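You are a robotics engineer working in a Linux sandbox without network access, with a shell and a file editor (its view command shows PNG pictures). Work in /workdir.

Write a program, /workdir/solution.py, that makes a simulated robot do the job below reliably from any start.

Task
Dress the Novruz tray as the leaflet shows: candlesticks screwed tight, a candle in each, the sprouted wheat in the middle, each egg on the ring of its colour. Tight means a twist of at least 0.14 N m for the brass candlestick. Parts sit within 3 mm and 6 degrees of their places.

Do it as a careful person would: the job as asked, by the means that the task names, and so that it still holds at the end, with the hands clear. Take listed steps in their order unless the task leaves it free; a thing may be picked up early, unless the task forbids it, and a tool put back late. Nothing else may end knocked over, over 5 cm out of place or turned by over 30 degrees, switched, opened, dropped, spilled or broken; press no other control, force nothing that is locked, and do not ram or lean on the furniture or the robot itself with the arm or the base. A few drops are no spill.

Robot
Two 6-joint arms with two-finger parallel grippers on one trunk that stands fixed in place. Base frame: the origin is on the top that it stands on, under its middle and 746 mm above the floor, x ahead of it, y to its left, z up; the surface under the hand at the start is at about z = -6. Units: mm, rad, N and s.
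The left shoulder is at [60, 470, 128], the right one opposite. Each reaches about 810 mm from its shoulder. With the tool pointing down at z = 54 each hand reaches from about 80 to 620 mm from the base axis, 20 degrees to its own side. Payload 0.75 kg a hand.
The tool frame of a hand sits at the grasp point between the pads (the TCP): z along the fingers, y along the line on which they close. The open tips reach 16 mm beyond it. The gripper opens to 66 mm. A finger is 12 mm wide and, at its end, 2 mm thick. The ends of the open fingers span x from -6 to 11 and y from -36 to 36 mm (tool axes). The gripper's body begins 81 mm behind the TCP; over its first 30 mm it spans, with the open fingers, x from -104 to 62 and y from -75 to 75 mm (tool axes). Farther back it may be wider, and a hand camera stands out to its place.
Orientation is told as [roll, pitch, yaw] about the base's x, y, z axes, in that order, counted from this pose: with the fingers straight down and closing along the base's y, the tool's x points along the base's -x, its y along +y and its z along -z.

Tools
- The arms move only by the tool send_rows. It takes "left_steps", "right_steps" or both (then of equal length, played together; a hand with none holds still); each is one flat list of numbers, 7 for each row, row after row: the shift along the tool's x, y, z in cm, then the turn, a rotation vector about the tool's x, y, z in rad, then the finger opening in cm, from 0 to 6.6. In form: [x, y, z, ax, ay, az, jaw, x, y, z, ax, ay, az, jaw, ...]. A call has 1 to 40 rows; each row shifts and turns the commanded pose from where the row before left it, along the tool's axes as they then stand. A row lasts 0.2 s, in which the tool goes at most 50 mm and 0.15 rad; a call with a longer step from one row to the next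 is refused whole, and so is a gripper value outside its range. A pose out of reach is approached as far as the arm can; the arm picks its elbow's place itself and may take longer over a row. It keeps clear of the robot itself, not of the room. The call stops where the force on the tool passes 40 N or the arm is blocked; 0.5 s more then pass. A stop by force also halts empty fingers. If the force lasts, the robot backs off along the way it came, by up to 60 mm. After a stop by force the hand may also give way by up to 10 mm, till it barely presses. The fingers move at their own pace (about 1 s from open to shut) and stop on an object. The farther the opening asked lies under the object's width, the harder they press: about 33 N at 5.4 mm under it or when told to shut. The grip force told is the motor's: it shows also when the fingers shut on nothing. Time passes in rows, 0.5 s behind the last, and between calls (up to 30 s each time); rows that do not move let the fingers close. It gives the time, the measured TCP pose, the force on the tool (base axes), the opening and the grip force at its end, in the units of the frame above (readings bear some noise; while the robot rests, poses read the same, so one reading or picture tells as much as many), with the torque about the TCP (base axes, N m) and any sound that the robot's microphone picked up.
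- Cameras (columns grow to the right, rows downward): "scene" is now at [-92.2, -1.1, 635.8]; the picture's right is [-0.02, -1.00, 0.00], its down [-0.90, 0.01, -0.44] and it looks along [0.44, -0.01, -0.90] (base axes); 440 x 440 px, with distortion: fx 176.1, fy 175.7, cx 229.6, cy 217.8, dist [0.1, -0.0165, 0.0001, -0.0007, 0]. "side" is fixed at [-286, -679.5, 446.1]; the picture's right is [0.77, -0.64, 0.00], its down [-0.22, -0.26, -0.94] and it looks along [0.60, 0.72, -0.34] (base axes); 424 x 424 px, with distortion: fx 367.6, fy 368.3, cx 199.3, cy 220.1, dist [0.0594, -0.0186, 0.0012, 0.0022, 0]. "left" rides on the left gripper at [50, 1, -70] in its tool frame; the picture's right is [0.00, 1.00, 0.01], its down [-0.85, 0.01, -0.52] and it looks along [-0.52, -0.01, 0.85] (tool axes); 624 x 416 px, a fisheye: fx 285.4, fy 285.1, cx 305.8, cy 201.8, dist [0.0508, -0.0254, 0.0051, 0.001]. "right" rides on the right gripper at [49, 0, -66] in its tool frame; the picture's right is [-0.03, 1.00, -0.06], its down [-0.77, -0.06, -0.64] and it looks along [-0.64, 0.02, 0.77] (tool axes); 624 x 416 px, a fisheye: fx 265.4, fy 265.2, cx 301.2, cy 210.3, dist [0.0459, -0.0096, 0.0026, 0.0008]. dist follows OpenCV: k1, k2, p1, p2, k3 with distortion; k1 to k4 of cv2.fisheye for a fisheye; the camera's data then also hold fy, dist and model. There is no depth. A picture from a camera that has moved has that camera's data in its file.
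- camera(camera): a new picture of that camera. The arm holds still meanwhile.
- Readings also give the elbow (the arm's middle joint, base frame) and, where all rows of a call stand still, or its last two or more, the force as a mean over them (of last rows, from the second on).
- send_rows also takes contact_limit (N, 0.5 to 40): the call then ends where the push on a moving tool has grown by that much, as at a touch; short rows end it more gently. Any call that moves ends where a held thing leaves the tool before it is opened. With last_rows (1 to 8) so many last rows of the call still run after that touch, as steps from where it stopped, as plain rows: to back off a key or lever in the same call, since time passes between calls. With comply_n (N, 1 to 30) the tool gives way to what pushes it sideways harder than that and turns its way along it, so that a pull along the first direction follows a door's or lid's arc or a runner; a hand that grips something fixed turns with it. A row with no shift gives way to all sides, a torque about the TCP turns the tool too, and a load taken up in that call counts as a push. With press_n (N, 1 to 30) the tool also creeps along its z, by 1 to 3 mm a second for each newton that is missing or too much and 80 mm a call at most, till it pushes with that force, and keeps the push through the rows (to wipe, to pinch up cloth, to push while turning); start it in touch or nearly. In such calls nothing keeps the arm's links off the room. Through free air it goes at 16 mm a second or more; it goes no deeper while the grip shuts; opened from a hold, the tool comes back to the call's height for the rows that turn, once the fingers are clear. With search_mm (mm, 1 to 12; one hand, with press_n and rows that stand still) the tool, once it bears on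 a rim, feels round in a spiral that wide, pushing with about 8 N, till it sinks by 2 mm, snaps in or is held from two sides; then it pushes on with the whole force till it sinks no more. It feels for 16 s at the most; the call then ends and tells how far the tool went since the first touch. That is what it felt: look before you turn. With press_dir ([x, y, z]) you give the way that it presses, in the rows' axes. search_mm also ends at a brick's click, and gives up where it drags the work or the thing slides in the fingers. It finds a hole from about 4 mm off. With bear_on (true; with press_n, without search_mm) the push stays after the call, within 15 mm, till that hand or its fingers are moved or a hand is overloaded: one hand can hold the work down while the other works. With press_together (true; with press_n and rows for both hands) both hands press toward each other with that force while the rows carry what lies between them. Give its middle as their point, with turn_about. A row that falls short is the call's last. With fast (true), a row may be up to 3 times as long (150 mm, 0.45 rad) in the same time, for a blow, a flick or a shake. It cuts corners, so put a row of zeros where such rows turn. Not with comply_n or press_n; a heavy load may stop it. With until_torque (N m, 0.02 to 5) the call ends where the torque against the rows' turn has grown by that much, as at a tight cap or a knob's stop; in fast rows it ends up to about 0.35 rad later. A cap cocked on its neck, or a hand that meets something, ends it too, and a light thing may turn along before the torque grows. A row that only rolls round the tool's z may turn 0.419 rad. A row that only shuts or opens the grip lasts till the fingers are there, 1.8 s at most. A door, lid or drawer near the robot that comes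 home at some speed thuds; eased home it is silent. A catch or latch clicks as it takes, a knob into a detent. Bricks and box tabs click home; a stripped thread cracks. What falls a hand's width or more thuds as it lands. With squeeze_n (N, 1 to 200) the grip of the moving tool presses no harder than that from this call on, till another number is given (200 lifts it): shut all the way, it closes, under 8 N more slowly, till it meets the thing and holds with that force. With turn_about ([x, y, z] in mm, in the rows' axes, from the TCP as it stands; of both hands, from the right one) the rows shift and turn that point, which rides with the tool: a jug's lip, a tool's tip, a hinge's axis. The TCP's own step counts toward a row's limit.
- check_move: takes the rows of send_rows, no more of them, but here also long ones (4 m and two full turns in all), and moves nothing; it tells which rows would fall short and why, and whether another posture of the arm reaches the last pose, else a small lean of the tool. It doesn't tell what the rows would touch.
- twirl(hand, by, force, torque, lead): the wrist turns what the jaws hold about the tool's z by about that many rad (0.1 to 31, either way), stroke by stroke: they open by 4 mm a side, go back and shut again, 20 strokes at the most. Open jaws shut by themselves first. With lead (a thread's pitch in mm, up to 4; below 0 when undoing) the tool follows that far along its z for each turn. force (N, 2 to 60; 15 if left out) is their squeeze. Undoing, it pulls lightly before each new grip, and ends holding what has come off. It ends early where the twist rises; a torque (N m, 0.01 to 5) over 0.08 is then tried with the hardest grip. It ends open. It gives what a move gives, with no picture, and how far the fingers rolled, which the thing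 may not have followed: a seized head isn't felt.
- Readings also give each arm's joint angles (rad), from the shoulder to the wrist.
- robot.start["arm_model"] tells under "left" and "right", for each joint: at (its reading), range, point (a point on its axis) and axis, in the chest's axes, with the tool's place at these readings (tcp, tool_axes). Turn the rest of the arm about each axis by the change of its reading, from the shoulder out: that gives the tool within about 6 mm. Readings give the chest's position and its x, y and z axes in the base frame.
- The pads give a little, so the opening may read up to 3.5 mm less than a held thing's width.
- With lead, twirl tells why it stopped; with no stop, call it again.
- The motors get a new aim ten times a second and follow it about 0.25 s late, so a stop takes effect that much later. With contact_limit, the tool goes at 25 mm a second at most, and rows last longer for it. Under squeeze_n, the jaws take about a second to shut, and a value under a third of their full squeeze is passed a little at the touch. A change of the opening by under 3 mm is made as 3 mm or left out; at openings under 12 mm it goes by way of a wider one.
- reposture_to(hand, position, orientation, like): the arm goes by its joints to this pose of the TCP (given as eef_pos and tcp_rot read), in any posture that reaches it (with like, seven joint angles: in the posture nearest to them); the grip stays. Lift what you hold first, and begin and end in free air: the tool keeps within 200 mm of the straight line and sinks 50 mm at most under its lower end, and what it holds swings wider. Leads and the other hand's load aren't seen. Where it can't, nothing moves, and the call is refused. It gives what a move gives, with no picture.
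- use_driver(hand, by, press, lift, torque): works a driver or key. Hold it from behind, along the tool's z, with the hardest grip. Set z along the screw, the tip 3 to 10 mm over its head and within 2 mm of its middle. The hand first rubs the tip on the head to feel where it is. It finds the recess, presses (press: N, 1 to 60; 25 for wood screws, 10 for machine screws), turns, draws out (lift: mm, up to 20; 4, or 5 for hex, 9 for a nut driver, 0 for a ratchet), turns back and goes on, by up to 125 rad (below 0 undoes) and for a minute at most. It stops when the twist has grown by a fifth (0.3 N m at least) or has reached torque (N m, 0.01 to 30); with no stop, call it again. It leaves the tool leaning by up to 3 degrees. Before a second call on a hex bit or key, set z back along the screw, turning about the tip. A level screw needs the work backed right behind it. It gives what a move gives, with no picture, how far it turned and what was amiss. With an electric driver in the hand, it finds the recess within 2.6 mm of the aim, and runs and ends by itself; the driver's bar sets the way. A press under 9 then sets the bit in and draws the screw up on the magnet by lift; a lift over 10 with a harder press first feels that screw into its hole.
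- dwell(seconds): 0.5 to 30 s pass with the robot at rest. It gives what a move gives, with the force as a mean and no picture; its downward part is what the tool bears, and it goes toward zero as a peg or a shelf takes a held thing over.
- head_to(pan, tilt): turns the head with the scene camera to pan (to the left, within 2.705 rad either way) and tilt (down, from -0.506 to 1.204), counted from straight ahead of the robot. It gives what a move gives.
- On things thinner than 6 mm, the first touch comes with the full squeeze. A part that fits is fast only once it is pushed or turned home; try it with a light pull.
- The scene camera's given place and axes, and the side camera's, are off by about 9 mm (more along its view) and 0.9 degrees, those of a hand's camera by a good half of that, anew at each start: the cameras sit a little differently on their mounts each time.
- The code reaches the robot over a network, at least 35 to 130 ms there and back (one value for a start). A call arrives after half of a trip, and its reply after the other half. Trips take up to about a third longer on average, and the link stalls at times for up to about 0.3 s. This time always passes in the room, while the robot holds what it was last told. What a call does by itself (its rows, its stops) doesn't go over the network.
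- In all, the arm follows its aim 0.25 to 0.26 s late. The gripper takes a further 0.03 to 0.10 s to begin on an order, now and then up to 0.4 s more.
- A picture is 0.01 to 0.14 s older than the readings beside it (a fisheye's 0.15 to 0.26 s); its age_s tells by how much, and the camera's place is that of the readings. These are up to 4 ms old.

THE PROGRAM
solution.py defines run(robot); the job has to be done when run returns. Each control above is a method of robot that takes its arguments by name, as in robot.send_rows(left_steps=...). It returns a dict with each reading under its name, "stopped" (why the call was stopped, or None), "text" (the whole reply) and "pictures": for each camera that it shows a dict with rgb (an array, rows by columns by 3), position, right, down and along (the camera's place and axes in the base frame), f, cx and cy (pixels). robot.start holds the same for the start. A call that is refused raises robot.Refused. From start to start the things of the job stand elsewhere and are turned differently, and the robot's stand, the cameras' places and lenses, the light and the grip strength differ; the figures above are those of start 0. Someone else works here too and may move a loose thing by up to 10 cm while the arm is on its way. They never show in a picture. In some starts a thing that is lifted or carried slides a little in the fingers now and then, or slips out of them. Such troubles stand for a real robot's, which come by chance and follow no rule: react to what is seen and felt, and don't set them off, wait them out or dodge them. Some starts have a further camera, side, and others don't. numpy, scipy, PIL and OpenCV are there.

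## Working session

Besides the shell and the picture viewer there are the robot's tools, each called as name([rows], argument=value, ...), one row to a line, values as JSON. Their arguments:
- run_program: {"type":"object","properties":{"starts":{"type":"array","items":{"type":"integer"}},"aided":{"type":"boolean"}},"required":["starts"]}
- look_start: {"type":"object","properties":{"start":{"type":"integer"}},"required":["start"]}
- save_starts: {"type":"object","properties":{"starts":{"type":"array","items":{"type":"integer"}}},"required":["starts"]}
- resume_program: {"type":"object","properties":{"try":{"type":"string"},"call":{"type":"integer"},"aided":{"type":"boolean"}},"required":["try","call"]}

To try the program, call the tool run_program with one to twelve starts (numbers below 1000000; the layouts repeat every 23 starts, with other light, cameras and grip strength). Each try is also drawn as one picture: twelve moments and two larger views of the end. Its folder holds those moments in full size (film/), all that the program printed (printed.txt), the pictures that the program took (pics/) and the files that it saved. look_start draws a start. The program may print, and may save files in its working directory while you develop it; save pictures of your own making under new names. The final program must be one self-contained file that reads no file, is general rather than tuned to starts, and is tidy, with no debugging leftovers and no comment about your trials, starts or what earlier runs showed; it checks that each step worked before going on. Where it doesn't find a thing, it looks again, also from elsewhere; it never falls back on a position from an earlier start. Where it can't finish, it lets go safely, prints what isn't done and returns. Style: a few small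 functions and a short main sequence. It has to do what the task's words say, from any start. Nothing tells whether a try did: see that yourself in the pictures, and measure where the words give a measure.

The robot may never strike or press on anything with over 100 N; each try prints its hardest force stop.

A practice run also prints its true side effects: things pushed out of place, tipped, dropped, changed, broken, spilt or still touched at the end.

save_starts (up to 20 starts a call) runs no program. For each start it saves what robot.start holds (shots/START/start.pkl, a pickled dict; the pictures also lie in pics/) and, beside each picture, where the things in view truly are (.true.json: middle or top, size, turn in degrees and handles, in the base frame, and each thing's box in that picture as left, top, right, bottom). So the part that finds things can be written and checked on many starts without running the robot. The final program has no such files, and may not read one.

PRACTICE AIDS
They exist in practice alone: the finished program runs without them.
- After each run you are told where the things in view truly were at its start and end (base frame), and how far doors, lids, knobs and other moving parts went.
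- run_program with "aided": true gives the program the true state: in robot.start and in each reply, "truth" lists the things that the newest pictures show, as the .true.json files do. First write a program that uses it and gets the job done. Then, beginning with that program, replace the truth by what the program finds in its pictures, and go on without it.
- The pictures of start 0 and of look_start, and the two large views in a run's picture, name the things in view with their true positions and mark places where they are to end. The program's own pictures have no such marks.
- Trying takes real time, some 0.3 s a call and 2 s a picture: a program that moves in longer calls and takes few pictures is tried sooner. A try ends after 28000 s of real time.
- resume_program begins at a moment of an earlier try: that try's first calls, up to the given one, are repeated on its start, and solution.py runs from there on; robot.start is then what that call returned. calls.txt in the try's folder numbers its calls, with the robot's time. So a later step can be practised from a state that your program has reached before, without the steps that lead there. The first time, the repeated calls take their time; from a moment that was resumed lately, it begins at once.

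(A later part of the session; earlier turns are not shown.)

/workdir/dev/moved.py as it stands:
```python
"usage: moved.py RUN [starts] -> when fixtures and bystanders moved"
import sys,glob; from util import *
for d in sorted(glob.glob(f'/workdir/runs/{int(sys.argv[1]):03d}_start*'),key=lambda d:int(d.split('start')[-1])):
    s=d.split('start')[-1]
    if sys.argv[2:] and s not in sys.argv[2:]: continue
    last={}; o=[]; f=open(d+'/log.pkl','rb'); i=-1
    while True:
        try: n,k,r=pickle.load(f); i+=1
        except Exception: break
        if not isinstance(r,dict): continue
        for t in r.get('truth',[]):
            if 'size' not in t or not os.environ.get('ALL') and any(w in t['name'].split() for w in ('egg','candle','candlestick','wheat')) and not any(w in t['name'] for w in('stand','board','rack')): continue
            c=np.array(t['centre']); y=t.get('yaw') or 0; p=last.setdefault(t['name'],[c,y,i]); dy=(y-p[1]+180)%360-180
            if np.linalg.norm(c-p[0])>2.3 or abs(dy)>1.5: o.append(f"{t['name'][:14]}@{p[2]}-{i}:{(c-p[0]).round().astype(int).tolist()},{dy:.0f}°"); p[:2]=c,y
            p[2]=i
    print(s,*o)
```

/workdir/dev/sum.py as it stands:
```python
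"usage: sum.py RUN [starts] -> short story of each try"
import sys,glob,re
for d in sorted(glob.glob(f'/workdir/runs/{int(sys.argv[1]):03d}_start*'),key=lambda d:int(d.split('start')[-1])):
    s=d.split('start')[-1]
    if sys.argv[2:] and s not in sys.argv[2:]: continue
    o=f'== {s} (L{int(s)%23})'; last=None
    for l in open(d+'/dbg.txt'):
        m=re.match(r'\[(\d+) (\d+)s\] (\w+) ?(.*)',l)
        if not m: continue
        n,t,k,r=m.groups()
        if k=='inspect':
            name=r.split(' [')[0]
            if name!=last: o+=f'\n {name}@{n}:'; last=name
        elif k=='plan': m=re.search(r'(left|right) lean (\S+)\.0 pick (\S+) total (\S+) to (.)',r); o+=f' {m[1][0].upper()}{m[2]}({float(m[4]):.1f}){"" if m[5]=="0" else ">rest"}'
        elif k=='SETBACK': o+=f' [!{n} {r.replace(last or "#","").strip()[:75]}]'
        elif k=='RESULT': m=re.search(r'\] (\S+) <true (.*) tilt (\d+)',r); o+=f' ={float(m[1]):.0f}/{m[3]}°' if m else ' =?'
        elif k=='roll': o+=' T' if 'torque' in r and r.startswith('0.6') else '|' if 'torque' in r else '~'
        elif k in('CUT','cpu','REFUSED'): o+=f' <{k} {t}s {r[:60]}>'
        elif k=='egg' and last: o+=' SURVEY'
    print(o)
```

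run_program(starts=[1,2,3,5,6,7,8,11], aided=true)

```text
start 1: the program ran to its end; ended at 1238 s after 747 calls; force stops 0; side effects: none; picture: runs/019_start1/film.png
truly, at the start (base frame, mm): copper novruz tray middle [274.0, 70.0, 8.0], turned -92.0 degrees; green dyed egg middle [295.0, 336.0, 27.0], turned 40.0 degrees; blue dyed egg middle [196.0, 287.0, 19.0], turned 90.0 degrees; yellow dyed egg middle [377.0, 413.0, 18.0], turned 50.0 degrees; red dyed egg middle [379.0, 187.0, 19.0], turned 137.0 degrees; red novruz candle middle [410.0, -169.0, 66.0], turned -66.0 degrees; red novruz candle middle [416.0, -226.0, 66.0], turned -6.0 degrees; pot of sprouted wheat middle [439.0, -271.0, 54.0], turned 107.0 degrees; brass candlestick middle [306.0, -120.0, 17.0], turned 123.0 degrees; brass candlestick middle [371.0, -223.0, 26.0], turned -6.0 degrees; egg stand middle [291.0, 321.0, 8.0], turned -80.0 degrees; candle board middle [358.0, -227.0, 15.0], turned -84.0 degrees; leaflet middle [589.0, 27.0, 131.0], turned -88.0 degrees; blue jeans middle [345.0, 580.0, 33.0], its own corners (two of the hem, then the upper outer ends) [[508.0, 651.0, 22.0], [361.0, 683.0, 24.0], [254.0, 672.0, 1.0], [317.0, 580.0, 5.0]], the middle of its top edge [258.0, 588.0, 0.0], 24% lying open
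truly, at the end (base frame, mm): copper novruz tray middle [272.0, 68.0, 8.0], turned -93.0 degrees; green dyed egg middle [341.0, 16.0, 35.0], turned 150.0 degrees; blue dyed egg middle [346.0, 112.0, 36.0], turned 39.0 degrees; yellow dyed egg middle [198.0, 24.0, 36.0], turned 131.0 degrees; red dyed egg middle [203.0, 119.0, 36.0], turned -48.0 degrees; red novruz candle middle [277.0, 160.0, 102.0], turned 25.0 degrees; red novruz candle middle [267.0, -24.0, 102.0], turned 21.0 degrees; pot of sprouted wheat middle [272.0, 68.0, 54.0], turned 105.0 degrees; brass candlestick middle [267.0, -24.0, 35.0], turned 16.0 degrees; brass candlestick middle [277.0, 160.0, 35.0], turned 46.0 degrees; blue jeans middle [345.0, 580.0, 33.0], its own corners (two of the hem, then the upper outer ends) [[508.0, 651.0, 22.0], [361.0, 683.0, 24.0], [254.0, 672.0, 1.0], [317.0, 580.0, 5.0]], the middle of its top edge [258.0, 588.0, 0.0], 24% lying open; yellow t-shirt middle [452.0, -472.0, 34.0], its own corners (two of the hem, then the upper outer ends) [[448.0, -391.0, 0.0], [474.0, -465.0, 0.0], [355.0, -498.0, -1.0], [518.0, -405.0, 1.0]], the middle of its top edge [408.0, -568.0, 0.0], 17% lying open; egg stand middle [290.0, 321.0, 8.0], turned -80.0 degrees; candle board middle [357.0, -229.0, 15.0], turned -85.0 degrees; spool of red ribbon middle [644.0, -503.0, 34.0], turned -38.0 degrees; tin of metal polish middle [695.0, -422.0, 26.0], turned -46.0 degrees

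start 2: the program ran to its end; ended at 1427 s after 807 calls; force stops 0; side effects: none; picture: runs/019_start2/film.png
truly, at the start (base frame, mm): copper novruz tray middle [295.0, -30.0, 6.0], turned 109.0 degrees; green dyed egg middle [160.0, 297.0, 17.0], turned -135.0 degrees; blue dyed egg middle [389.0, 250.0, 17.0], turned -68.0 degrees; yellow dyed egg middle [316.0, 369.0, 17.0], turned 95.0 degrees; red dyed egg middle [352.0, 111.0, 17.0], turned -39.0 degrees; red novruz candle middle [385.0, -207.0, 65.0], turned -108.0 degrees; red novruz candle middle [390.0, -265.0, 65.0], turned 77.0 degrees; pot of sprouted wheat middle [308.0, -288.0, 53.0], turned -5.0 degrees; brass candlestick middle [320.0, -202.0, 24.0], turned 32.0 degrees; brass candlestick middle [286.0, -398.0, 16.0], turned -18.0 degrees; egg stand middle [286.0, 254.0, 6.0], turned -86.0 degrees; leaflet middle [554.0, 36.0, 129.0], turned -85.0 degrees; candle board middle [331.0, -265.0, 13.0], turned -85.0 degrees; blue jeans middle [358.0, 514.0, 31.0], its own corners (two of the hem, then the upper outer ends) [[523.0, 581.0, 20.0], [376.0, 616.0, 22.0], [270.0, 608.0, -1.0], [330.0, 515.0, 3.0]], the middle of its top edge [271.0, 524.0, -2.0], 24% lying open
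truly, at the end (base frame, mm): copper novruz tray middle [292.0, -29.0, 6.0], turned 108.0 degrees; green dyed egg middle [208.0, -6.0, 33.0], turned -102.0 degrees; blue dyed egg middle [238.0, -98.0, 33.0], turned 168.0 degrees; yellow dyed egg middle [346.0, 40.0, 34.0], turned -40.0 degrees; red dyed egg middle [376.0, -52.0, 33.0], turned -102.0 degrees; red novruz candle middle [322.0, -117.0, 101.0], turned -88.0 degrees; red novruz candle middle [263.0, 59.0, 101.0], turned 84.0 degrees; pot of sprouted wheat middle [292.0, -30.0, 53.0], turned 33.0 degrees; brass candlestick middle [263.0, 59.0, 34.0], turned -25.0 degrees; brass candlestick middle [321.0, -117.0, 34.0], turned -84.0 degrees; blue jeans middle [358.0, 513.0, 28.0], its own corners (two of the hem, then the upper outer ends) [[523.0, 583.0, 14.0], [377.0, 616.0, 22.0], [270.0, 607.0, -1.0], [330.0, 515.0, 3.0]], the middle of its top edge [271.0, 524.0, -2.0], 24% lying open; yellow t-shirt middle [438.0, -541.0, 32.0], its own corners (two of the hem, then the upper outer ends) [[437.0, -460.0, -2.0], [461.0, -534.0, -2.0], [341.0, -564.0, -3.0], [507.0, -475.0, -1.0]], the middle of its top edge [392.0, -636.0, -2.0], 17% lying open; candle board middle [330.0, -266.0, 13.0], turned -86.0 degrees; egg stand middle [286.0, 254.0, 6.0], turned -86.0 degrees; tin of metal polish middle [693.0, -467.0, 26.0], turned -75.0 degrees

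start 3: the program ran to its end; ended at 1383 s after 783 calls; force stops 0; side effects: none; picture: runs/019_start3/film.png
truly, at the start (base frame, mm): copper novruz tray middle [241.0, 30.0, 9.0], turned 179.0 degrees; green dyed egg middle [107.0, 291.0, 21.0], turned 30.0 degrees; blue dyed egg middle [321.0, 176.0, 21.0], turned -83.0 degrees; yellow dyed egg middle [386.0, 181.0, 21.0], turned -17.0 degrees; red dyed egg middle [372.0, 406.0, 21.0], turned 80.0 degrees; red novruz candle middle [338.0, -207.0, 74.0], turned 90.0 degrees; red novruz candle middle [334.0, -271.0, 74.0], turned -6.0 degrees; pot of sprouted wheat middle [252.0, -345.0, 60.0], turned -81.0 degrees; brass candlestick middle [236.0, -175.0, 28.0], turned -160.0 degrees; brass candlestick middle [282.0, -253.0, 28.0], turned -11.0 degrees; leaflet middle [544.0, -51.0, 131.0], turned -97.0 degrees; candle board middle [270.0, -261.0, 16.0], turned -94.0 degrees; egg stand middle [311.0, 294.0, 9.0], turned -87.0 degrees; blue jeans middle [421.0, 531.0, 32.0], its own corners (two of the hem, then the upper outer ends) [[594.0, 572.0, 22.0], [454.0, 629.0, 24.0], [347.0, 637.0, 1.0], [393.0, 536.0, 5.0]], the middle of its top edge [336.0, 554.0, 0.0], 24% lying open; tin of metal polish middle [557.0, -442.0, 30.0], turned -67.0 degrees
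truly, at the end (base frame, mm): copper novruz tray middle [239.0, 33.0, 9.0], turned 178.0 degrees; green dyed egg middle [183.0, -44.0, 39.0], turned -92.0 degrees; blue dyed egg middle [290.0, -48.0, 39.0], turned 58.0 degrees; yellow dyed egg middle [189.0, 115.0, 40.0], turned 133.0 degrees; red dyed egg middle [295.0, 111.0, 39.0], turned 118.0 degrees; red novruz candle middle [137.0, 37.0, 113.0], turned -134.0 degrees; red novruz candle middle [342.0, 30.0, 113.0], turned 24.0 degrees; pot of sprouted wheat middle [240.0, 33.0, 60.0], turned -113.0 degrees; brass candlestick middle [137.0, 37.0, 39.0], turned -91.0 degrees; brass candlestick middle [341.0, 30.0, 39.0], turned -94.0 degrees; yellow t-shirt middle [342.0, -524.0, 34.0], its own corners (two of the hem, then the upper outer ends) [[353.0, -444.0, 0.0], [366.0, -521.0, 0.0], [243.0, -533.0, -1.0], [420.0, -469.0, 1.0]], the middle of its top edge [283.0, -611.0, 0.0], 17% lying open; blue jeans middle [419.0, 528.0, 30.0], its own corners (two of the hem, then the upper outer ends) [[592.0, 570.0, 25.0], [455.0, 625.0, 26.0], [343.0, 636.0, 2.0], [393.0, 536.0, 5.0]], the middle of its top edge [336.0, 554.0, 0.0], 25% lying open; egg stand middle [308.0, 294.0, 9.0], turned -88.0 degrees; candle board middle [269.0, -262.0, 16.0], turned -94.0 degrees; tin of metal polish middle [557.0, -442.0, 30.0], turned -67.0 degrees; spool of red ribbon middle [572.0, -591.0, 31.0], turned -100.0 degrees

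start 5: the program ran to its end; ended at 1684 s after 925 calls; force stops 0; side effects: none; picture: runs/019_start5/film.png
truly, at the start (base frame, mm): copper novruz tray middle [243.0, 14.0, 1.0], turned 2.0 degrees; green dyed egg middle [179.0, 275.0, 22.0], turned -16.0 degrees; blue dyed egg middle [163.0, 218.0, 13.0], turned 147.0 degrees; yellow dyed egg middle [204.0, 448.0, 13.0], turned 149.0 degrees; red dyed egg middle [349.0, 151.0, 13.0], turned 126.0 degrees; red novruz candle middle [387.0, -187.0, 66.0], turned -41.0 degrees; red novruz candle middle [392.0, -251.0, 66.0], turned -54.0 degrees; pot of sprouted wheat middle [414.0, -334.0, 53.0], turned -85.0 degrees; brass candlestick middle [317.0, -272.0, 21.0], turned 64.0 degrees; brass candlestick middle [235.0, -335.0, 18.0], turned -142.0 degrees; candle board middle [328.0, -251.0, 9.0], turned -85.0 degrees; egg stand middle [256.0, 292.0, 1.0], turned -71.0 degrees; leaflet middle [558.0, -26.0, 123.0], turned -94.0 degrees; yellow t-shirt middle [439.0, -501.0, 26.0], its own corners (two of the hem, then the upper outer ends) [[436.0, -420.0, -8.0], [461.0, -494.0, -8.0], [343.0, -527.0, -9.0], [506.0, -433.0, -7.0]], the middle of its top edge [396.0, -597.0, -8.0], 17% lying open; tin of metal polish middle [688.0, -387.0, 22.0], turned -73.0 degrees
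truly, at the end (base frame, mm): copper novruz tray middle [242.0, 14.0, 1.0], turned 2.0 degrees; green dyed egg middle [294.0, 96.0, 31.0], turned 32.0 degrees; blue dyed egg middle [187.0, 94.0, 32.0], turned 76.0 degrees; yellow dyed egg middle [298.0, -65.0, 32.0], turned 169.0 degrees; red dyed egg middle [191.0, -68.0, 32.0], turned -70.0 degrees; red novruz candle middle [-34.0, -168.0, 1.0], turned -9.0 degrees; red novruz candle middle [393.0, -251.0, 66.0], turned -54.0 degrees; pot of sprouted wheat middle [242.0, 14.0, 53.0], turned -53.0 degrees; brass candlestick middle [345.0, 17.0, 32.0], turned -114.0 degrees; brass candlestick middle [139.0, 11.0, 32.0], turned 22.0 degrees; candle board middle [328.0, -251.0, 9.0], turned -85.0 degrees; blue jeans middle [331.0, 552.0, 25.0], its own corners (two of the hem, then the upper outer ends) [[495.0, 622.0, 14.0], [347.0, 654.0, 16.0], [241.0, 643.0, -7.0], [304.0, 552.0, -3.0]], the middle of its top edge [244.0, 559.0, -8.0], 24% lying open; leaflet middle [558.0, -26.0, 123.0], turned -94.0 degrees; yellow t-shirt middle [439.0, -501.0, 26.0], its own corners (two of the hem, then the upper outer ends) [[436.0, -420.0, -8.0], [461.0, -494.0, -8.0], [343.0, -527.0, -9.0], [506.0, -433.0, -7.0]], the middle of its top edge [396.0, -597.0, -8.0], 17% lying open; egg stand middle [254.0, 292.0, 1.0], turned -71.0 degrees; tin of metal polish middle [688.0, -387.0, 22.0], turned -73.0 degrees

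start 6: the program ran to its end; ended at 1169 s after 695 calls; force stops 0; side effects: none; picture: runs/019_start6/film.png
truly, at the start (base frame, mm): copper novruz tray middle [299.0, -15.0, 11.0], turned 95.0 degrees; green dyed egg middle [142.0, 345.0, 22.0], turned 159.0 degrees; blue dyed egg middle [349.0, 151.0, 22.0], turned 171.0 degrees; yellow dyed egg middle [216.0, 396.0, 22.0], turned 161.0 degrees; red dyed egg middle [435.0, 291.0, 22.0], turned -164.0 degrees; red novruz candle middle [397.0, -239.0, 76.0], turned -36.0 degrees; red novruz candle middle [393.0, -303.0, 76.0], turned -90.0 degrees; pot of sprouted wheat middle [280.0, -255.0, 62.0], turned 14.0 degrees; brass candlestick middle [239.0, -330.0, 30.0], turned -49.0 degrees; brass candlestick middle [423.0, -355.0, 30.0], turned 81.0 degrees; yellow t-shirt middle [447.0, -521.0, 35.0], its own corners (two of the hem, then the upper outer ends) [[443.0, -441.0, 2.0], [470.0, -514.0, 1.0], [351.0, -548.0, 1.0], [514.0, -454.0, 3.0]], the middle of its top edge [404.0, -618.0, 2.0], 17% lying open; candle board middle [329.0, -294.0, 18.0], turned -94.0 degrees; egg stand middle [274.0, 275.0, 11.0], turned -73.0 degrees; leaflet middle [578.0, -40.0, 133.0], turned -83.0 degrees; tin of metal polish middle [650.0, -400.0, 28.0], turned -98.0 degrees; spool of red ribbon middle [701.0, -526.0, 36.0], turned -80.0 degrees
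truly, at the end (base frame, mm): copper novruz tray middle [295.0, -17.0, 11.0], turned 93.0 degrees; green dyed egg middle [142.0, 345.0, 22.0], turned 159.0 degrees; blue dyed egg middle [349.0, 152.0, 22.0], turned 169.0 degrees; yellow dyed egg middle [216.0, 396.0, 22.0], turned 161.0 degrees; red dyed egg middle [435.0, 291.0, 22.0], turned -164.0 degrees; red novruz candle middle [398.0, -239.0, 76.0], turned -36.0 degrees; red novruz candle middle [394.0, -303.0, 76.0], turned -90.0 degrees; pot of sprouted wheat middle [250.0, -695.0, 26.0], turned -47.0 degrees; brass candlestick middle [290.0, 86.0, 42.0], turned 122.0 degrees; brass candlestick middle [301.0, -120.0, 42.0], turned -44.0 degrees; blue jeans middle [333.0, 530.0, 34.0], its own corners (two of the hem, then the upper outer ends) [[495.0, 602.0, 24.0], [348.0, 633.0, 26.0], [242.0, 621.0, 2.0], [305.0, 530.0, 6.0]], the middle of its top edge [246.0, 537.0, 1.0], 24% lying open; egg stand middle [274.0, 275.0, 11.0], turned -73.0 degrees; candle board middle [330.0, -293.0, 18.0], turned -94.0 degrees

start 7: the program ran to its end; ended at 1562 s after 849 calls; force stops 2, the hardest at 41 N; side effects: none; picture: runs/019_start7/film.png
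truly, at the start (base frame, mm): copper novruz tray middle [292.0, 87.0, 7.0], turned -84.0 degrees; green dyed egg middle [206.0, 437.0, 17.0], turned 151.0 degrees; blue dyed egg middle [231.0, 245.0, 17.0], turned -171.0 degrees; yellow dyed egg middle [363.0, 385.0, 34.0], turned 78.0 degrees; red dyed egg middle [418.0, 297.0, 18.0], turned -56.0 degrees; red novruz candle middle [333.0, -162.0, 65.0], turned -62.0 degrees; red novruz candle middle [298.0, -230.0, 65.0], turned 139.0 degrees; pot of sprouted wheat middle [340.0, -297.0, 53.0], turned 25.0 degrees; brass candlestick middle [156.0, -252.0, 17.0], turned 103.0 degrees; brass candlestick middle [272.0, -188.0, 25.0], turned -113.0 degrees; candle board middle [268.0, -204.0, 14.0], turned -99.0 degrees; egg stand middle [322.0, 351.0, 7.0], turned -96.0 degrees; leaflet middle [559.0, 51.0, 130.0], turned -92.0 degrees
truly, at the end (base frame, mm): copper novruz tray middle [291.0, 91.0, 7.0], turned -84.0 degrees; green dyed egg middle [367.0, 52.0, 34.0], turned -54.0 degrees; blue dyed egg middle [357.0, 145.0, 35.0], turned 110.0 degrees; yellow dyed egg middle [227.0, 36.0, 34.0], turned -172.0 degrees; red dyed egg middle [216.0, 130.0, 35.0], turned -159.0 degrees; red novruz candle middle [334.0, -161.0, 65.0], turned -62.0 degrees; red novruz candle middle [239.0, -229.0, 14.0], turned 87.0 degrees; pot of sprouted wheat middle [292.0, 91.0, 53.0], turned 12.0 degrees; brass candlestick middle [301.0, 1.0, 34.0], turned 132.0 degrees; brass candlestick middle [282.0, 181.0, 34.0], turned -169.0 degrees; candle board middle [270.0, -203.0, 14.0], turned -99.0 degrees; blue jeans middle [431.0, 584.0, 32.0], its own corners (two of the hem, then the upper outer ends) [[604.0, 624.0, 22.0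], [465.0, 683.0, 24.0], [359.0, 691.0, 0.0], [404.0, 590.0, 4.0]], the middle of its top edge [347.0, 608.0, -1.0], 24% lying open; yellow t-shirt middle [342.0, -469.0, 33.0], its own corners (two of the hem, then the upper outer ends) [[354.0, -390.0, -1.0], [366.0, -467.0, -1.0], [243.0, -477.0, -1.0], [420.0, -416.0, 1.0]], the middle of its top edge [282.0, -556.0, -1.0], 17% lying open; egg stand middle [322.0, 351.0, 7.0], turned -96.0 degrees; spool of red ribbon middle [498.0, -472.0, 35.0], turned -63.0 degrees; tin of metal polish middle [571.0, -364.0, 27.0], turned -104.0 degrees

start 8: the program ran to its end; ended at 1579 s after 882 calls; force stops 0; side effects: none; picture: runs/019_start8/film.png
truly, at the start (base frame, mm): copper novruz tray middle [236.0, -16.0, 6.0], turned -83.0 degrees; green dyed egg middle [185.0, 316.0, 26.0], turned -154.0 degrees; blue dyed egg middle [163.0, 145.0, 17.0], turned -143.0 degrees; yellow dyed egg middle [243.0, 237.0, 26.0], turned -38.0 degrees; red dyed egg middle [380.0, 244.0, 17.0], turned 33.0 degrees; red novruz candle middle [348.0, -244.0, 67.0], turned -74.0 degrees; red novruz candle middle [342.0, -303.0, 67.0], turned 155.0 degrees; pot of sprouted wheat middle [287.0, -379.0, 54.0], turned -100.0 degrees; brass candlestick middle [291.0, -332.0, 24.0], turned -76.0 degrees; brass candlestick middle [376.0, -146.0, 16.0], turned -152.0 degrees; leaflet middle [512.0, 84.0, 129.0], turned -84.0 degrees; candle board middle [283.0, -292.0, 13.0], turned -96.0 degrees; egg stand middle [231.0, 255.0, 6.0], turned -66.0 degrees; yellow t-shirt middle [397.0, -556.0, 32.0], its own corners (two of the hem, then the upper outer ends) [[394.0, -476.0, -2.0], [419.0, -549.0, -2.0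], [300.0, -581.0, -3.0], [464.0, -489.0, -1.0]], the middle of its top edge [352.0, -652.0, -2.0], 17% lying open
truly, at the end (base frame, mm): copper novruz tray middle [234.0, -17.0, 6.0], turned -84.0 degrees; green dyed egg middle [314.0, -60.0, 34.0], turned 66.0 degrees; blue dyed egg middle [304.0, 40.0, 34.0], turned 6.0 degrees; yellow dyed egg middle [165.0, -74.0, 36.0], turned 138.0 degrees; red dyed egg middle [155.0, 25.0, 34.0], turned -144.0 degrees; red novruz candle middle [245.0, -113.0, 105.0], turned 49.0 degrees; red novruz candle middle [225.0, 78.0, 105.0], turned 170.0 degrees; pot of sprouted wheat middle [235.0, -17.0, 54.0], turned -46.0 degrees; brass candlestick middle [225.0, 78.0, 35.0], turned 80.0 degrees; brass candlestick middle [244.0, -113.0, 35.0], turned 4.0 degrees; blue jeans middle [297.0, 497.0, 31.0], its own corners (two of the hem, then the upper outer ends) [[461.0, 566.0, 20.0], [314.0, 599.0, 22.0], [207.0, 589.0, -1.0], [270.0, 497.0, 3.0]], the middle of its top edge [210.0, 505.0, -2.0], 24% lying open; candle board middle [281.0, -293.0, 13.0], turned -96.0 degrees; leaflet middle [512.0, 84.0, 129.0], turned -84.0 degrees; egg stand middle [231.0, 254.0, 6.0], turned -65.0 degrees

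start 11: the program ran to its end; ended at 1346 s after 734 calls; force stops 0; side effects: none; picture: runs/019_start11/film.png
truly, at the start (base frame, mm): copper novruz tray middle [300.0, 12.0, 3.0], turned -103.0 degrees; green dyed egg middle [214.0, 360.0, 14.0], turned 135.0 degrees; blue dyed egg middle [244.0, 160.0, 15.0], turned -55.0 degrees; yellow dyed egg middle [486.0, 283.0, 14.0], turned -168.0 degrees; red dyed egg middle [323.0, 204.0, 23.0], turned -2.0 degrees; red novruz candle middle [380.0, -215.0, 66.0], turned 93.0 degrees; red novruz candle middle [368.0, -252.0, 66.0], turned 55.0 degrees; pot of sprouted wheat middle [390.0, -341.0, 52.0], turned -60.0 degrees; brass candlestick middle [424.0, -183.0, 15.0], turned 1.0 degrees; brass candlestick middle [318.0, -358.0, 22.0], turned -38.0 degrees; candle board middle [323.0, -276.0, 10.0], turned -85.0 degrees; egg stand middle [313.0, 289.0, 3.0], turned -101.0 degrees; leaflet middle [592.0, 78.0, 125.0], turned -93.0 degrees; yellow t-shirt middle [402.0, -536.0, 28.0], its own corners (two of the hem, then the upper outer ends) [[408.0, -455.0, -6.0], [425.0, -531.0, -6.0], [304.0, -551.0, -6.0], [476.0, -476.0, -4.0]], the middle of its top edge [348.0, -627.0, -6.0], 17% lying open; tin of metal polish middle [590.0, -456.0, 21.0], turned -77.0 degrees; blue jeans middle [415.0, 522.0, 27.0], its own corners (two of the hem, then the upper outer ends) [[585.0, 574.0, 17.0], [442.0, 622.0, 19.0], [335.0, 623.0, -5.0], [388.0, 525.0, -1.0]], the middle of its top edge [329.0, 539.0, -6.0], 24% lying open
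truly, at the end (base frame, mm): copper novruz tray middle [294.0, 8.0, 3.0], turned -104.0 degrees; green dyed egg middle [356.0, -61.0, 33.0], turned 62.0 degrees; blue dyed egg middle [381.0, 39.0, 32.0], turned -104.0 degrees; yellow dyed egg middle [207.0, -24.0, 32.0], turned 16.0 degrees; red dyed egg middle [231.0, 76.0, 32.0], turned -164.0 degrees; red novruz candle middle [270.0, -89.0, 104.0], turned 108.0 degrees; red novruz candle middle [318.0, 104.0, 104.0], turned 45.0 degrees; pot of sprouted wheat middle [294.0, 8.0, 53.0], turned -52.0 degrees; brass candlestick middle [317.0, 104.0, 33.0], turned 25.0 degrees; brass candlestick middle [270.0, -89.0, 33.0], turned -46.0 degrees; yellow t-shirt middle [402.0, -536.0, 28.0], its own corners (two of the hem, then the upper outer ends) [[408.0, -455.0, -6.0], [425.0, -531.0, -6.0], [304.0, -551.0, -6.0], [476.0, -476.0, -4.0]], the middle of its top edge [348.0, -627.0, -6.0], 17% lying open; blue jeans middle [415.0, 522.0, 27.0], its own corners (two of the hem, then the upper outer ends) [[585.0, 574.0, 17.0], [442.0, 622.0, 19.0], [335.0, 623.0, -5.0], [388.0, 525.0, -1.0]], the middle of its top edge [329.0, 539.0, -6.0], 24% lying open; egg stand middle [313.0, 289.0, 3.0], turned -101.0 degrees; candle board middle [322.0, -277.0, 10.0], turned -85.0 degrees; tin of metal polish middle [590.0, -456.0, 21.0], turned -77.0 degrees; spool of red ribbon middle [638.0, -553.0, 27.0], turned -124.0 degrees
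```

```bash
cd /workdir/dev; python3 sum.py 19; python3 moved.py 19; python3 jumps.py 19 | cut -c1-400
```

```text
== 1 (L1)
 candlestick@78: R-36(0.3) =0/0°~~| T =1/0° R-63(1.7) =0/0°~~~| T =0/0°
 sprouted wheat@278: R-18(0.1) =0/0°
 green egg@319: L90(4.2)>rest L-54(1.7) =1/2°
 yellow egg@392: L-99(3.8)>rest L-63(1.0) =0/1°
 blue egg@466: L-45(1.7) =2/4°
 red egg@509: L99(3.5)>rest L-63(1.1) [!577 the tray is not where it was] L-63(2.0) =2/1°
 candle@630: R-36(0.7) =0/0° R-18(0.1) =0/0°
 sprouted wheat@715: =0/0°
 green egg@721: =1/1°
 yellow egg@727: =1/2°
 blue egg@734: =3/4°
 red egg@740: =2/1°
 candle@746: =0/0° <cpu 1238s 110.94 MB 367>
== 2 (L2)
 candlestick@68: R-45(2.2) =1/0°~~~| T =0/0° R99(3.3)>rest R-36(0.4) =1/0°~~~|~| T =1/0°
 sprouted wheat@323: R-18(0.1) =1/0°
 blue egg@373: L117(4.2)>rest L-54(1.6) =0/2°
 red egg@440: L-54(3.2) =3/2°
 green egg@480: L-63(1.2) =8/10° L-9(0.5) =3/4°
 yellow egg@568: L-63(3.3) =2/4°
 candle@623: R-18(0.2) =0/0° R-18(0.2) =0/0°
 sprouted wheat@747: =5/0° L-9(0.7) =1/0°
 blue egg@786: =1/0°
 red egg@792: =1/0°
 green egg@797: =1/0°
 yellow egg@802: =3/4°
 candle@806: =1/0° <cpu 1427s 123.5 MB 366>
== 3 (L3)
 candlestick@71: R90(2.9)>rest R-36(0.3) =0/0°~~~~~| T =0/0° R-36(0.8) =0/0°~~~| T =0/0°
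 sprouted wheat@358: R-36(0.3) =0/0°
 blue egg@405: L-54(5.6) =0/0°
 green egg@445: L-63(2.9)>rest L-18(0.3) =1/0°
 red egg@510: L99(4.8)>rest L-45(0.5) =3/3°
 yellow egg@598: L-63(1.9) =1/2°
 candle@640: R-18(0.2) =0/0° R-18(0.1) =0/0°
 sprouted wheat@758: =1/0°
 blue egg@762: =1/0°
 green egg@767: =1/0°
 red egg@773: =1/0°
 yellow egg@778: =2/3°
 candle@782: =0/0° <cpu 1383s 107.39 MB 365>
== 5 (L5)
 candlestick@79: R-36(1.0) =1/0°~~~| T =0/0° R-54(1.3) [!207 it has been moved] R-63(1.6) [!236 the tray is not where it was] R-63(1.9) [!280 the tray is not where it was] R54(2.3) =1/0°~~~~| T =0/0°
 sprouted wheat@409: R-18(0.1) =1/0°
 red egg@451: L-90(6.2)>rest L-63(2.8)>rest L-18(0.3) =2/1°
 yellow egg@551: L81(6.3)>rest R-54(1.6) [!607 something holds the arm up] R-54(3.1) =2/2°
 blue egg@662: L-54(2.4) =2/4°
 green egg@705: L-63(3.1) =0/0°
 candle@753: R-18(0.1) [!785 something holds the arm up] R-18(0.2) [!822 something holds the arm up] SURVEY [!906 it is nowhere to be seen] R-18(0.4) [!925 it has been moved] <CUT 1684s > <cpu 1684s 211.86 MB 366>
== 6 (L6)
 candlestick@85: R-36(0.2) [!104 stopped in row 7 (right hand): the held thing left the tool; the commanded ] R-36(0.6) =0/0°~~~| T =0/0° SURVEY R-90(15.6)>rest R-36(0.3) [!359 the tray is not where it was] R-36(1.1) [!400 the tray is not where it was] R-36(1.1) [!436 the tray is not where it was] R-63(1.2) =1/0°~~~| T =1/0° SURVEY [!579 sprouted wheat it is nowhere to be seen] SURVEY [!618 sprouted wheat it is nowhere to be seen] SURVEY [!657 sprouted wheat it is nowhere to be seen] SURVEY [!695 sprouted wheat it is nowhere to be seen] <CUT 1169s > <cpu 1169s 166.0 MB 365>
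== 7 (L7)
 candlestick@76: R126(4.5)>rest [!86 it is not held as meant] R-99(4.4)>rest R-45(0.4) =0/0°~~~| T =1/0° R-45(2.8) [!247 stopped in row 7 (right hand): the force on the tool passed its limit at 40] R-45(4.4) [!263 stopped in row 7 (right hand): the force on the tool passed its limit at 41] R81(4.2)>rest R-45(0.4) =0/0°~~~| T =0/0°
 sprouted wheat@427: R-18(0.1) =0/0°
 yellow egg@474: L-9(0.5) =1/4°
 green egg@515: L-63(5.7) =1/0°
 red egg@556: L108(3.6)>rest L-63(1.0) =1/1°
 blue egg@622: L99(3.6)>rest L-63(1.0) =2/4°
 candle@695: R-45(1.0) [!721 the tray is not where it was] R-45(1.0) [!751 the tray is not where it was] R-45(1.0) [!783 the tray is not where it was] R-45(2.7) [!820 the tray is not where it was] R-45(5.1) [!849 the tray is not where it was] <CUT 1562s > <cpu 1562s 139.33 MB 359>
== 8 (L8)
 candlestick@72: R-36(0.7) =1/0°~~| T =1/0° R-45(0.4) =0/0°~~| T =1/0°
 sprouted wheat@257: R-27(0.2) =1/0°
 yellow egg@294: L-54(4.2) =1/2°
 green egg@348: L-45(0.9) =1/0°
 red egg@384: L-99(6.3)>rest L-63(1.8) =1/0°
 blue egg@455: L-63(1.2) =0/1°
 candle@492: R-18(0.1) =0/0° R-18(0.1) [!619 it does not go into its seat] R-45(1.1) =13/167° R-18(0.1) [!727 the pose is out of reach] L-63(7.2) [!761 the tray is not where it was] R63(21.0) [!774 it has been moved] L-36(14.7) [!790 left hand out of reach, approached as far as the arm can] R-54(22.1) [!818 it is not held as meant] L63(9.8) =0/180° R-18(0.1) [!871 it has been moved] =17/180° R-18(0.2) [!882 it has been moved] <CUT 1579s > <cpu 1579s 171.28 MB 365>
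== 11 (L11)
 candlestick@69: R99(3.7)>rest R-36(0.2) =1/0°~~~| T =1/0° R-36(0.3) [!224 the tray is not where it was] R-36(1.3) [!258 the tray is not where it was] R-63(1.6) =1/0°~~~| T =0/0°
 sprouted wheat@364: R-18(0.1) =1/0°
 green egg@404: L-54(4.7) [!413 left hand out of reach, approached as far as the arm can] L126(4.6)>rest L-54(2.0) =2/2°
 yellow egg@492: L117(5.6)>rest L-63(1.1) =1/1°
 blue egg@557: L-54(1.8) =1/0°
 red egg@591: L-45(1.1) =2/0°
 candle@631: R-27(0.3) =1/0° R-18(0.1) =1/0°
 sprouted wheat@707: =1/0°
 green egg@713: =3/3°
 yellow egg@718: =3/0°
 blue egg@724: =1/0°
 red egg@728: =2/0°
 candle@733: =4/0° <cpu 1346s 129.65 MB 366>
1 copper novruz @225-226:[-2, -2, 0],-1°
2 copper novruz @125-126:[-2, 3, 0],1° copper novruz @295-296:[-1, -2, 0],-2°
3 copper novruz @196-197:[-1, 2, 0],-2° egg stand@480-481:[-3, 0, 0],-1°
5
6 leaflet@300-301:[-6, 4, 0],-2° leaflet@302-303:[-6, 3, 0],-2° copper novruz @429-430:[-3, -1, 0],-2°
7 copper novruz @203-204:[0, 3, 0],0°
8 copper novruz @229-230:[-2, -2, 0],-1°
11 copper novruz @251-252:[-5, -4, 0],0°
1
2 red-egg@91-92:[7, 2, 0],101>85° gre-egg@736-737:[1, 0, -1],5>0°
3 red-egg@626-627:[0, 0, 0],3>0°
5 red-candle@821-822:[-259, 44, -9],90>90° red-candle@822-823:[-21, 3, 0],90>90°
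6 pot-wheat@82-83:[-15, 17, 6],0>21° bra-candlestick@82-83:[-4, -4, 0],81>79° bra-candlestick@82-83:[101, 32, -8],81>79° bra-candlestick@83-84:[9, 8, 0],79>80° bra-candlestick@84-85:[-2, -2, 0],79>79° bra-candlestick@84-85:[8, 10, 0],80>80° pot-wheat@85-86:[17, -14, -6],21>0° bra-candlestick@85-86:[19, 34, -1],80>84° pot-wheat@88-89:[-8, 16, 6],0>18° pot-wheat@90-91:[10, -14, -6],18>0° bra-candles
7 red-candle@239-240:[-4, 1, 0],0>4° red-candle@246-247:[3, -2, 0],3>0° red-candle@256-257:[-5, 1, 0],0>5° red-candle@262-263:[4, -2, 0],5>0°
8 red-egg@410-411:[0, 5, 0],104>99° red-egg@411-412:[-6, 13, -1],99>101° red-candle@769-770:[2, 2, 0],0>2° red-candle@818-819:[-4, -2, 0],4>0°
11 bra-candlestick@259-259:[9, -461, -12],0>80° bra-candlestick@251-260:[-2, -5, 0],0>0°
```

```bash
cd /workdir && wc -l src/*.py && cat src/10_geometry.py src/20_shapes.py
```

```text
  101 src/10_geometry.py
  123 src/20_shapes.py
  265 src/30_views.py
  213 src/40_arm.py
   87 src/45_moving.py
   45 src/50_calib.py
  261 src/60_table.py
   95 src/70_plan.py
  192 src/80_hands.py
   79 src/90_main.py
 1461 total
import collections
import contextlib
import copy
import functools
import itertools
import operator

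import cv2
import numpy as np
from numpy.linalg import inv
from scipy import ndimage
from scipy.optimize import least_squares
from scipy.spatial import cKDTree
from scipy.spatial.transform import Rotation

# ---------------------------------------------------------------- geometry

X, Y, Z = np.eye(3)
DOWN = np.diag([-1.0, 1.0, -1.0])
FIRST, SECOND = operator.itemgetter(0), operator.itemgetter(1)


class Setback(Exception):
    """A step did not work out; the caller looks again and retries."""


def norm(v):
    return np.linalg.norm(v, axis=-1)


def unit(v):
    return v / (norm(v)[..., None] + 1e-12)


def angle(a, b):
    return np.arctan2(norm(np.cross(a, b)), np.sum(a * b, -1))


def level(heading):
    return np.stack([np.cos(heading), np.sin(heading), 0 * heading], -1)


def around(count):
    return np.arange(count) * 2 * np.pi / count


def rot(vector):
    return Rotation.from_rotvec(vector).as_matrix()


def rotvec(R):
    return Rotation.from_matrix(R).as_rotvec()


def swing(a, b):
    """The smallest rotation that takes direction a to direction b."""
    return rot(unit(np.cross(a, b) + 1e-9 * X) * angle(a, b)[..., None])


def pose(R, p):
    p = np.asarray(p, float)
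    T = np.zeros(np.broadcast_shapes(R.shape[:-2], p.shape[:-1]) + (4, 4))
    T[..., :3, :3], T[..., :3, 3], T[..., 3, 3] = R, p, 1
    return T


def shift(v):
    return pose(np.eye(3), v)


def nudge(x):
    """The pose of a rotation vector in degrees and a shift."""
    return pose(rot(np.radians(x[:3])), x[3:6])


def apply(T, points):
    return points @ np.swapaxes(T[..., :3, :3], -1, -2) + (T[..., None, :3, 3] if T.ndim > 2 else T[:3, 3])


def grid(*axes):
    return np.stack(np.meshgrid(*axes, indexing="ij"), -1).reshape(-1, len(axes)).astype(float)


def blend(at, marks, values):
    return np.stack([np.interp(at, marks, column) for column in np.transpose(values)], -1)


def size(T):
    return norm(T[:3, 0])


def rigid(T):
    return pose(T[:3, :3] / size(T), T[:3, 3])


def tilt(T, other=np.eye(4)):
    return np.degrees(angle(T[:3, 2], other[:3, 2]))


def apart(T, other):
    return norm((T - other)[:3, 3])


# ---------------------------------------------------------------- shapes


def trace(line, step):
    """Evenly spaced points and tangents along a polyline."""
    line = np.array(line, float)
    run = np.r_[0, np.cumsum(norm(np.diff(line, axis=0)))]
    at = np.arange(step / 2, run[-1], step)
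    return blend(at, run, line), unit(np.diff(line, axis=0))[np.searchsorted(run, at) - 1]


def revolve(points, count):
    return (points[:, None, :1] * level(around(count)) + points[:, None, 1:] * Z).reshape(-1, 3)


def circles(rims, density=1.3):
    return np.vstack([np.zeros((0, 3))] + [revolve(np.array([rim]), int(12 + density * rim[0])) for rim in rims])


class Shape:
    """A body of revolution at nominal size: its (radius, height) profile, sharp rims and painted stripes."""

    def __init__(self, profile, rims=(), at=(0, 0, 0), limbs=(-99, 99), stripes=()):
        self.profile, self.at = np.array(profile, float), np.array(at, float)
        self.radius, self.top = self.profile.max(0)
        self.foot = self.profile[:, 1].min()
        points, tangents = trace(profile, 1.2)
        side = (abs(tangents[:, 0]) < 0.9999) & (points[:, 1] > limbs[0]) & (points[:, 1] < limbs[1])
        self.skin, self.normals = revolve(points[side], 64), revolve(tangents[side, ::-1] * [1, -1], 64)
        index = np.arange(len(self.skin)).reshape(-1, 64)
        pairs = np.r_[np.c_[index.ravel(), np.roll(index, 1, 1).ravel()], np.c_[index[:-1].ravel(), index[1:].ravel()]]
        self.pairs = pairs[angle(*self.normals[pairs.T]) < 0.3].T
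        self.cloud, self.rims, self.stripes = circles(trace(profile, 3)[0]) + at, circles(rims), circles(stripes, 7)
        self.section = np.zeros((int((self.top - self.foot + 3) * 5), int((self.radius + 2) * 5)), np.uint8)
        cv2.fillPoly(self.section, [np.int32(np.round((self.profile - [0, self.foot - 1]) * 5))], 1)
        self.section = cv2.erode(self.section, np.ones((5, 5))) > 0

    def hides(self, points, eye, depth):
        """Whether the body lies within depth in front of each point, as seen from eye."""
        ray = points[:, None] + unit(eye - points)[:, None] * np.arange(0.8, depth, 0.9)[:, None]
        row = np.clip((ray[..., 2] - self.foot + 1) * 5 + 0.5, 0, len(self.section) - 1)
        column = np.minimum(np.hypot(ray[..., 0], ray[..., 1]) * 5 + 0.5, self.section.shape[1] - 1)
        return self.section[row.astype(int), column.astype(int)].any(1)

    def edges(self, eye):
        """Points and tangents of the edges that show from eye, and which of them lie on stripes."""
        eye = eye - self.at
        facing = np.sum((eye - self.skin) * self.normals, 1)
        a, b = self.pairs[:, facing[self.pairs].prod(0) < 0]
        limb = self.skin[a] + (self.skin[b] - self.skin[a]) * (facing[a] / (facing[a] - facing[b]))[:, None]
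        stripes = self.stripes[angle(self.stripes * [1, 1, 0.6], eye - self.stripes) < 1.25]
        points = np.vstack([stripes, self.rims, limb])
        tangents = np.vstack([np.cross(Z, stripes), np.cross(Z, self.rims), np.cross(eye - limb, self.normals[a])])
        shown = ~self.hides(points, eye, min(4 * (self.top - self.foot), 50))
        return points[shown] + self.at, unit(tangents[shown]), np.flatnonzero(shown) < len(stripes)


class Panel:
    """A flat rectangle, given by a corner and its two sides."""

    def __init__(self, corner, first, second, shows=True):
        corners = corner + np.array([(0, 0), (1, 0), (1, 1), (0, 1), (0, 0)]) @ [first, second]
        self.points, self.tangents = (part[:len(part) * shows] for part in trace(corners, norm(np.array(first)) / 40))
        self.cloud = corner + grid(*[np.linspace(0, 1, int(norm(np.array(side)) / 3)) for side in (first, second)]) @ [first, second]

    def edges(self, eye):
        return self.points, self.tangents, np.zeros(len(self.points), bool)


class Model:
    """What a thing looks like.

    rests: the ways it rests, as (tilt in degrees, height of its origin). weights: how much lightness, the two
    colour axes and saturation tell of its edges. plain: the height below which it lacks its colour.
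    """

    def __init__(self, parts, rests=(), weights=(0.7, 1, 1, 0), plain=-999):
        self.parts, self.rests, self.weights, self.plain = parts, rests, weights, plain
        self.cloud = np.vstack([part.cloud for part in parts])

    def edges(self, eye):
        return map(np.concatenate, zip(*[part.edges(eye) for part in self.parts]))


def tube(inner, outer, foot, top, at, rims=()):
    profile = [(inner, foot), (outer, foot), (outer, top), (inner, top), (inner, foot)]
    return Shape(profile, [*profile[2:4], *rims], at, (0, 0))


def egg_profile():
    t = np.linspace(np.pi, 0, 41)
    radius = np.sin(t) * (1 - 0.1 * np.cos(t))
    return np.c_[22 * radius / radius.max(), 28 * np.cos(t)]


TRAY_FLOOR, TRAY_RADIUS, STUD_SEAT, STUD_TOP, RING_TOP, EGG_SEAT = 8.2, 135.0, 11.0, 19.5, 20.0, 19.2
THREAD, TIGHT = 4.0, 0.21
RINGS = {"green": (50, 75, 0), "blue": (-50, 75, 0), "red": (-50, -75, 0), "yellow": (50, -75, 0)}
STUDS = [(96, 0, 0), (-96, 0, 0)]
FLANGE = [(16.7, 8.6), (21.8, 8.6), (21.8, RING_TOP), (16.7, RING_TOP), (16.7, 8.6)]
STUD = [(0, STUD_SEAT), (2.8, STUD_SEAT), (2.8, STUD_TOP), (0, STUD_TOP)]
TRAY_OUTLINE = Model([Shape(FLANGE, [(28.9, 8.6)], at, (0, 0)) for at in RINGS.values()]
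                     + [Shape(STUD, [(14.8, STUD_SEAT)], at, (0, 0)) for at in STUDS], (), (0.35, 1, 1, 0))
TRAY = Model([tube(16.7, 21.8, 8.6, RING_TOP, at, [(28.9, 8.6), (21.8, 8.6), (16.7, 9)]) for at in RINGS.values()]
             + [Shape(STUD, [(14.8, STUD_SEAT), STUD[2]], at, (0, 0)) for at in STUDS]
             + [tube(26.3, 29.9, TRAY_FLOOR, 17.7, (0, 0, 0)),
                Shape([(0, 0), (120, 0), (TRAY_RADIUS, 17), (120, TRAY_FLOOR), (0, TRAY_FLOOR)], limbs=(0, 0))])
NESTS = grid([-40, 40], [-40, 40], [0])
HOLDERS = [(-55, 60, 0), (5, 60, 0)]
STAND = Model([Panel((-85, -85, 0), 170 * X, 170 * Y)] + [tube(16.7, 23, 0, 12, at) for at in NESTS], [(0, 8)])
BOARD = Model([Panel((-95, -95, 0), 190 * X, 190 * Y)] + [tube(11.5, 19, 0, 26, at) for at in HOLDERS], [(0, 8)])
LEAFLET = Model([Panel((0, -210, 0), 420 * Y, (-141, 0, -265)), Panel((0, -210, 0), 420 * Y, (52, 0, -265), False)], [(0, 265)])
EGG = Model([Shape(egg_profile(), stripes=[(21.9, -7.3), (21.4, 4.9)])], [(92, 25), (45, 39), (0, 39)], (0.2, 1, 1, 0.3))
BRASS = np.array([(0, -27.5), (15.8, -27.5), (15.8, -23.6), (6.4, -15.3), (9.3, -9.6), (6.7, -4.7), (13.8, 1.7), (20.9, 2.3),
                  (20.9, 4.4), (14.1, 4.4), (14.1, 25.2), (15.05, 27.4), (11.15, 27.4), (10.2, 26.3), (10.2, 6.3), (0, 6.3)])
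STICK = Model([Shape(BRASS, BRASS[[1, 2, 7, 8, 11, 12, 13, 14]])], [(81, 19), (65, 19), (96, 19), (0, 32)], (0.5, 0.3, 0.3, 1))
POT = Model([Shape([(0, -50), (25, -50), (25.1, -38.7), (28.2, -29.8), (27.6, -8.2), (22.4, -8.2), (21.9, 10.2), (21.5, 20.7),
                    (27, 52), (0, 52)], [(25, -50), (27.6, -8.2), (21.9, 10.2), (21.5, 20.7)], limbs=(-50, -8.2))],
            [(90, 28), (0, 56)], (0.6, 1, 1, 0.1), -8)
CANDLE = Model([Shape([(0, -62.8), (7.5, -62.8), (9.7, -60), (9.7, 25), (9.6, 38), (8.1, 56.3), (1.7, 65.7), (0, 65.7)],
                      [(9.7, -60)], limbs=(-60, 99))], [(0, 71), (90, 14)], (0.2, 1, 1, 0.3))
```

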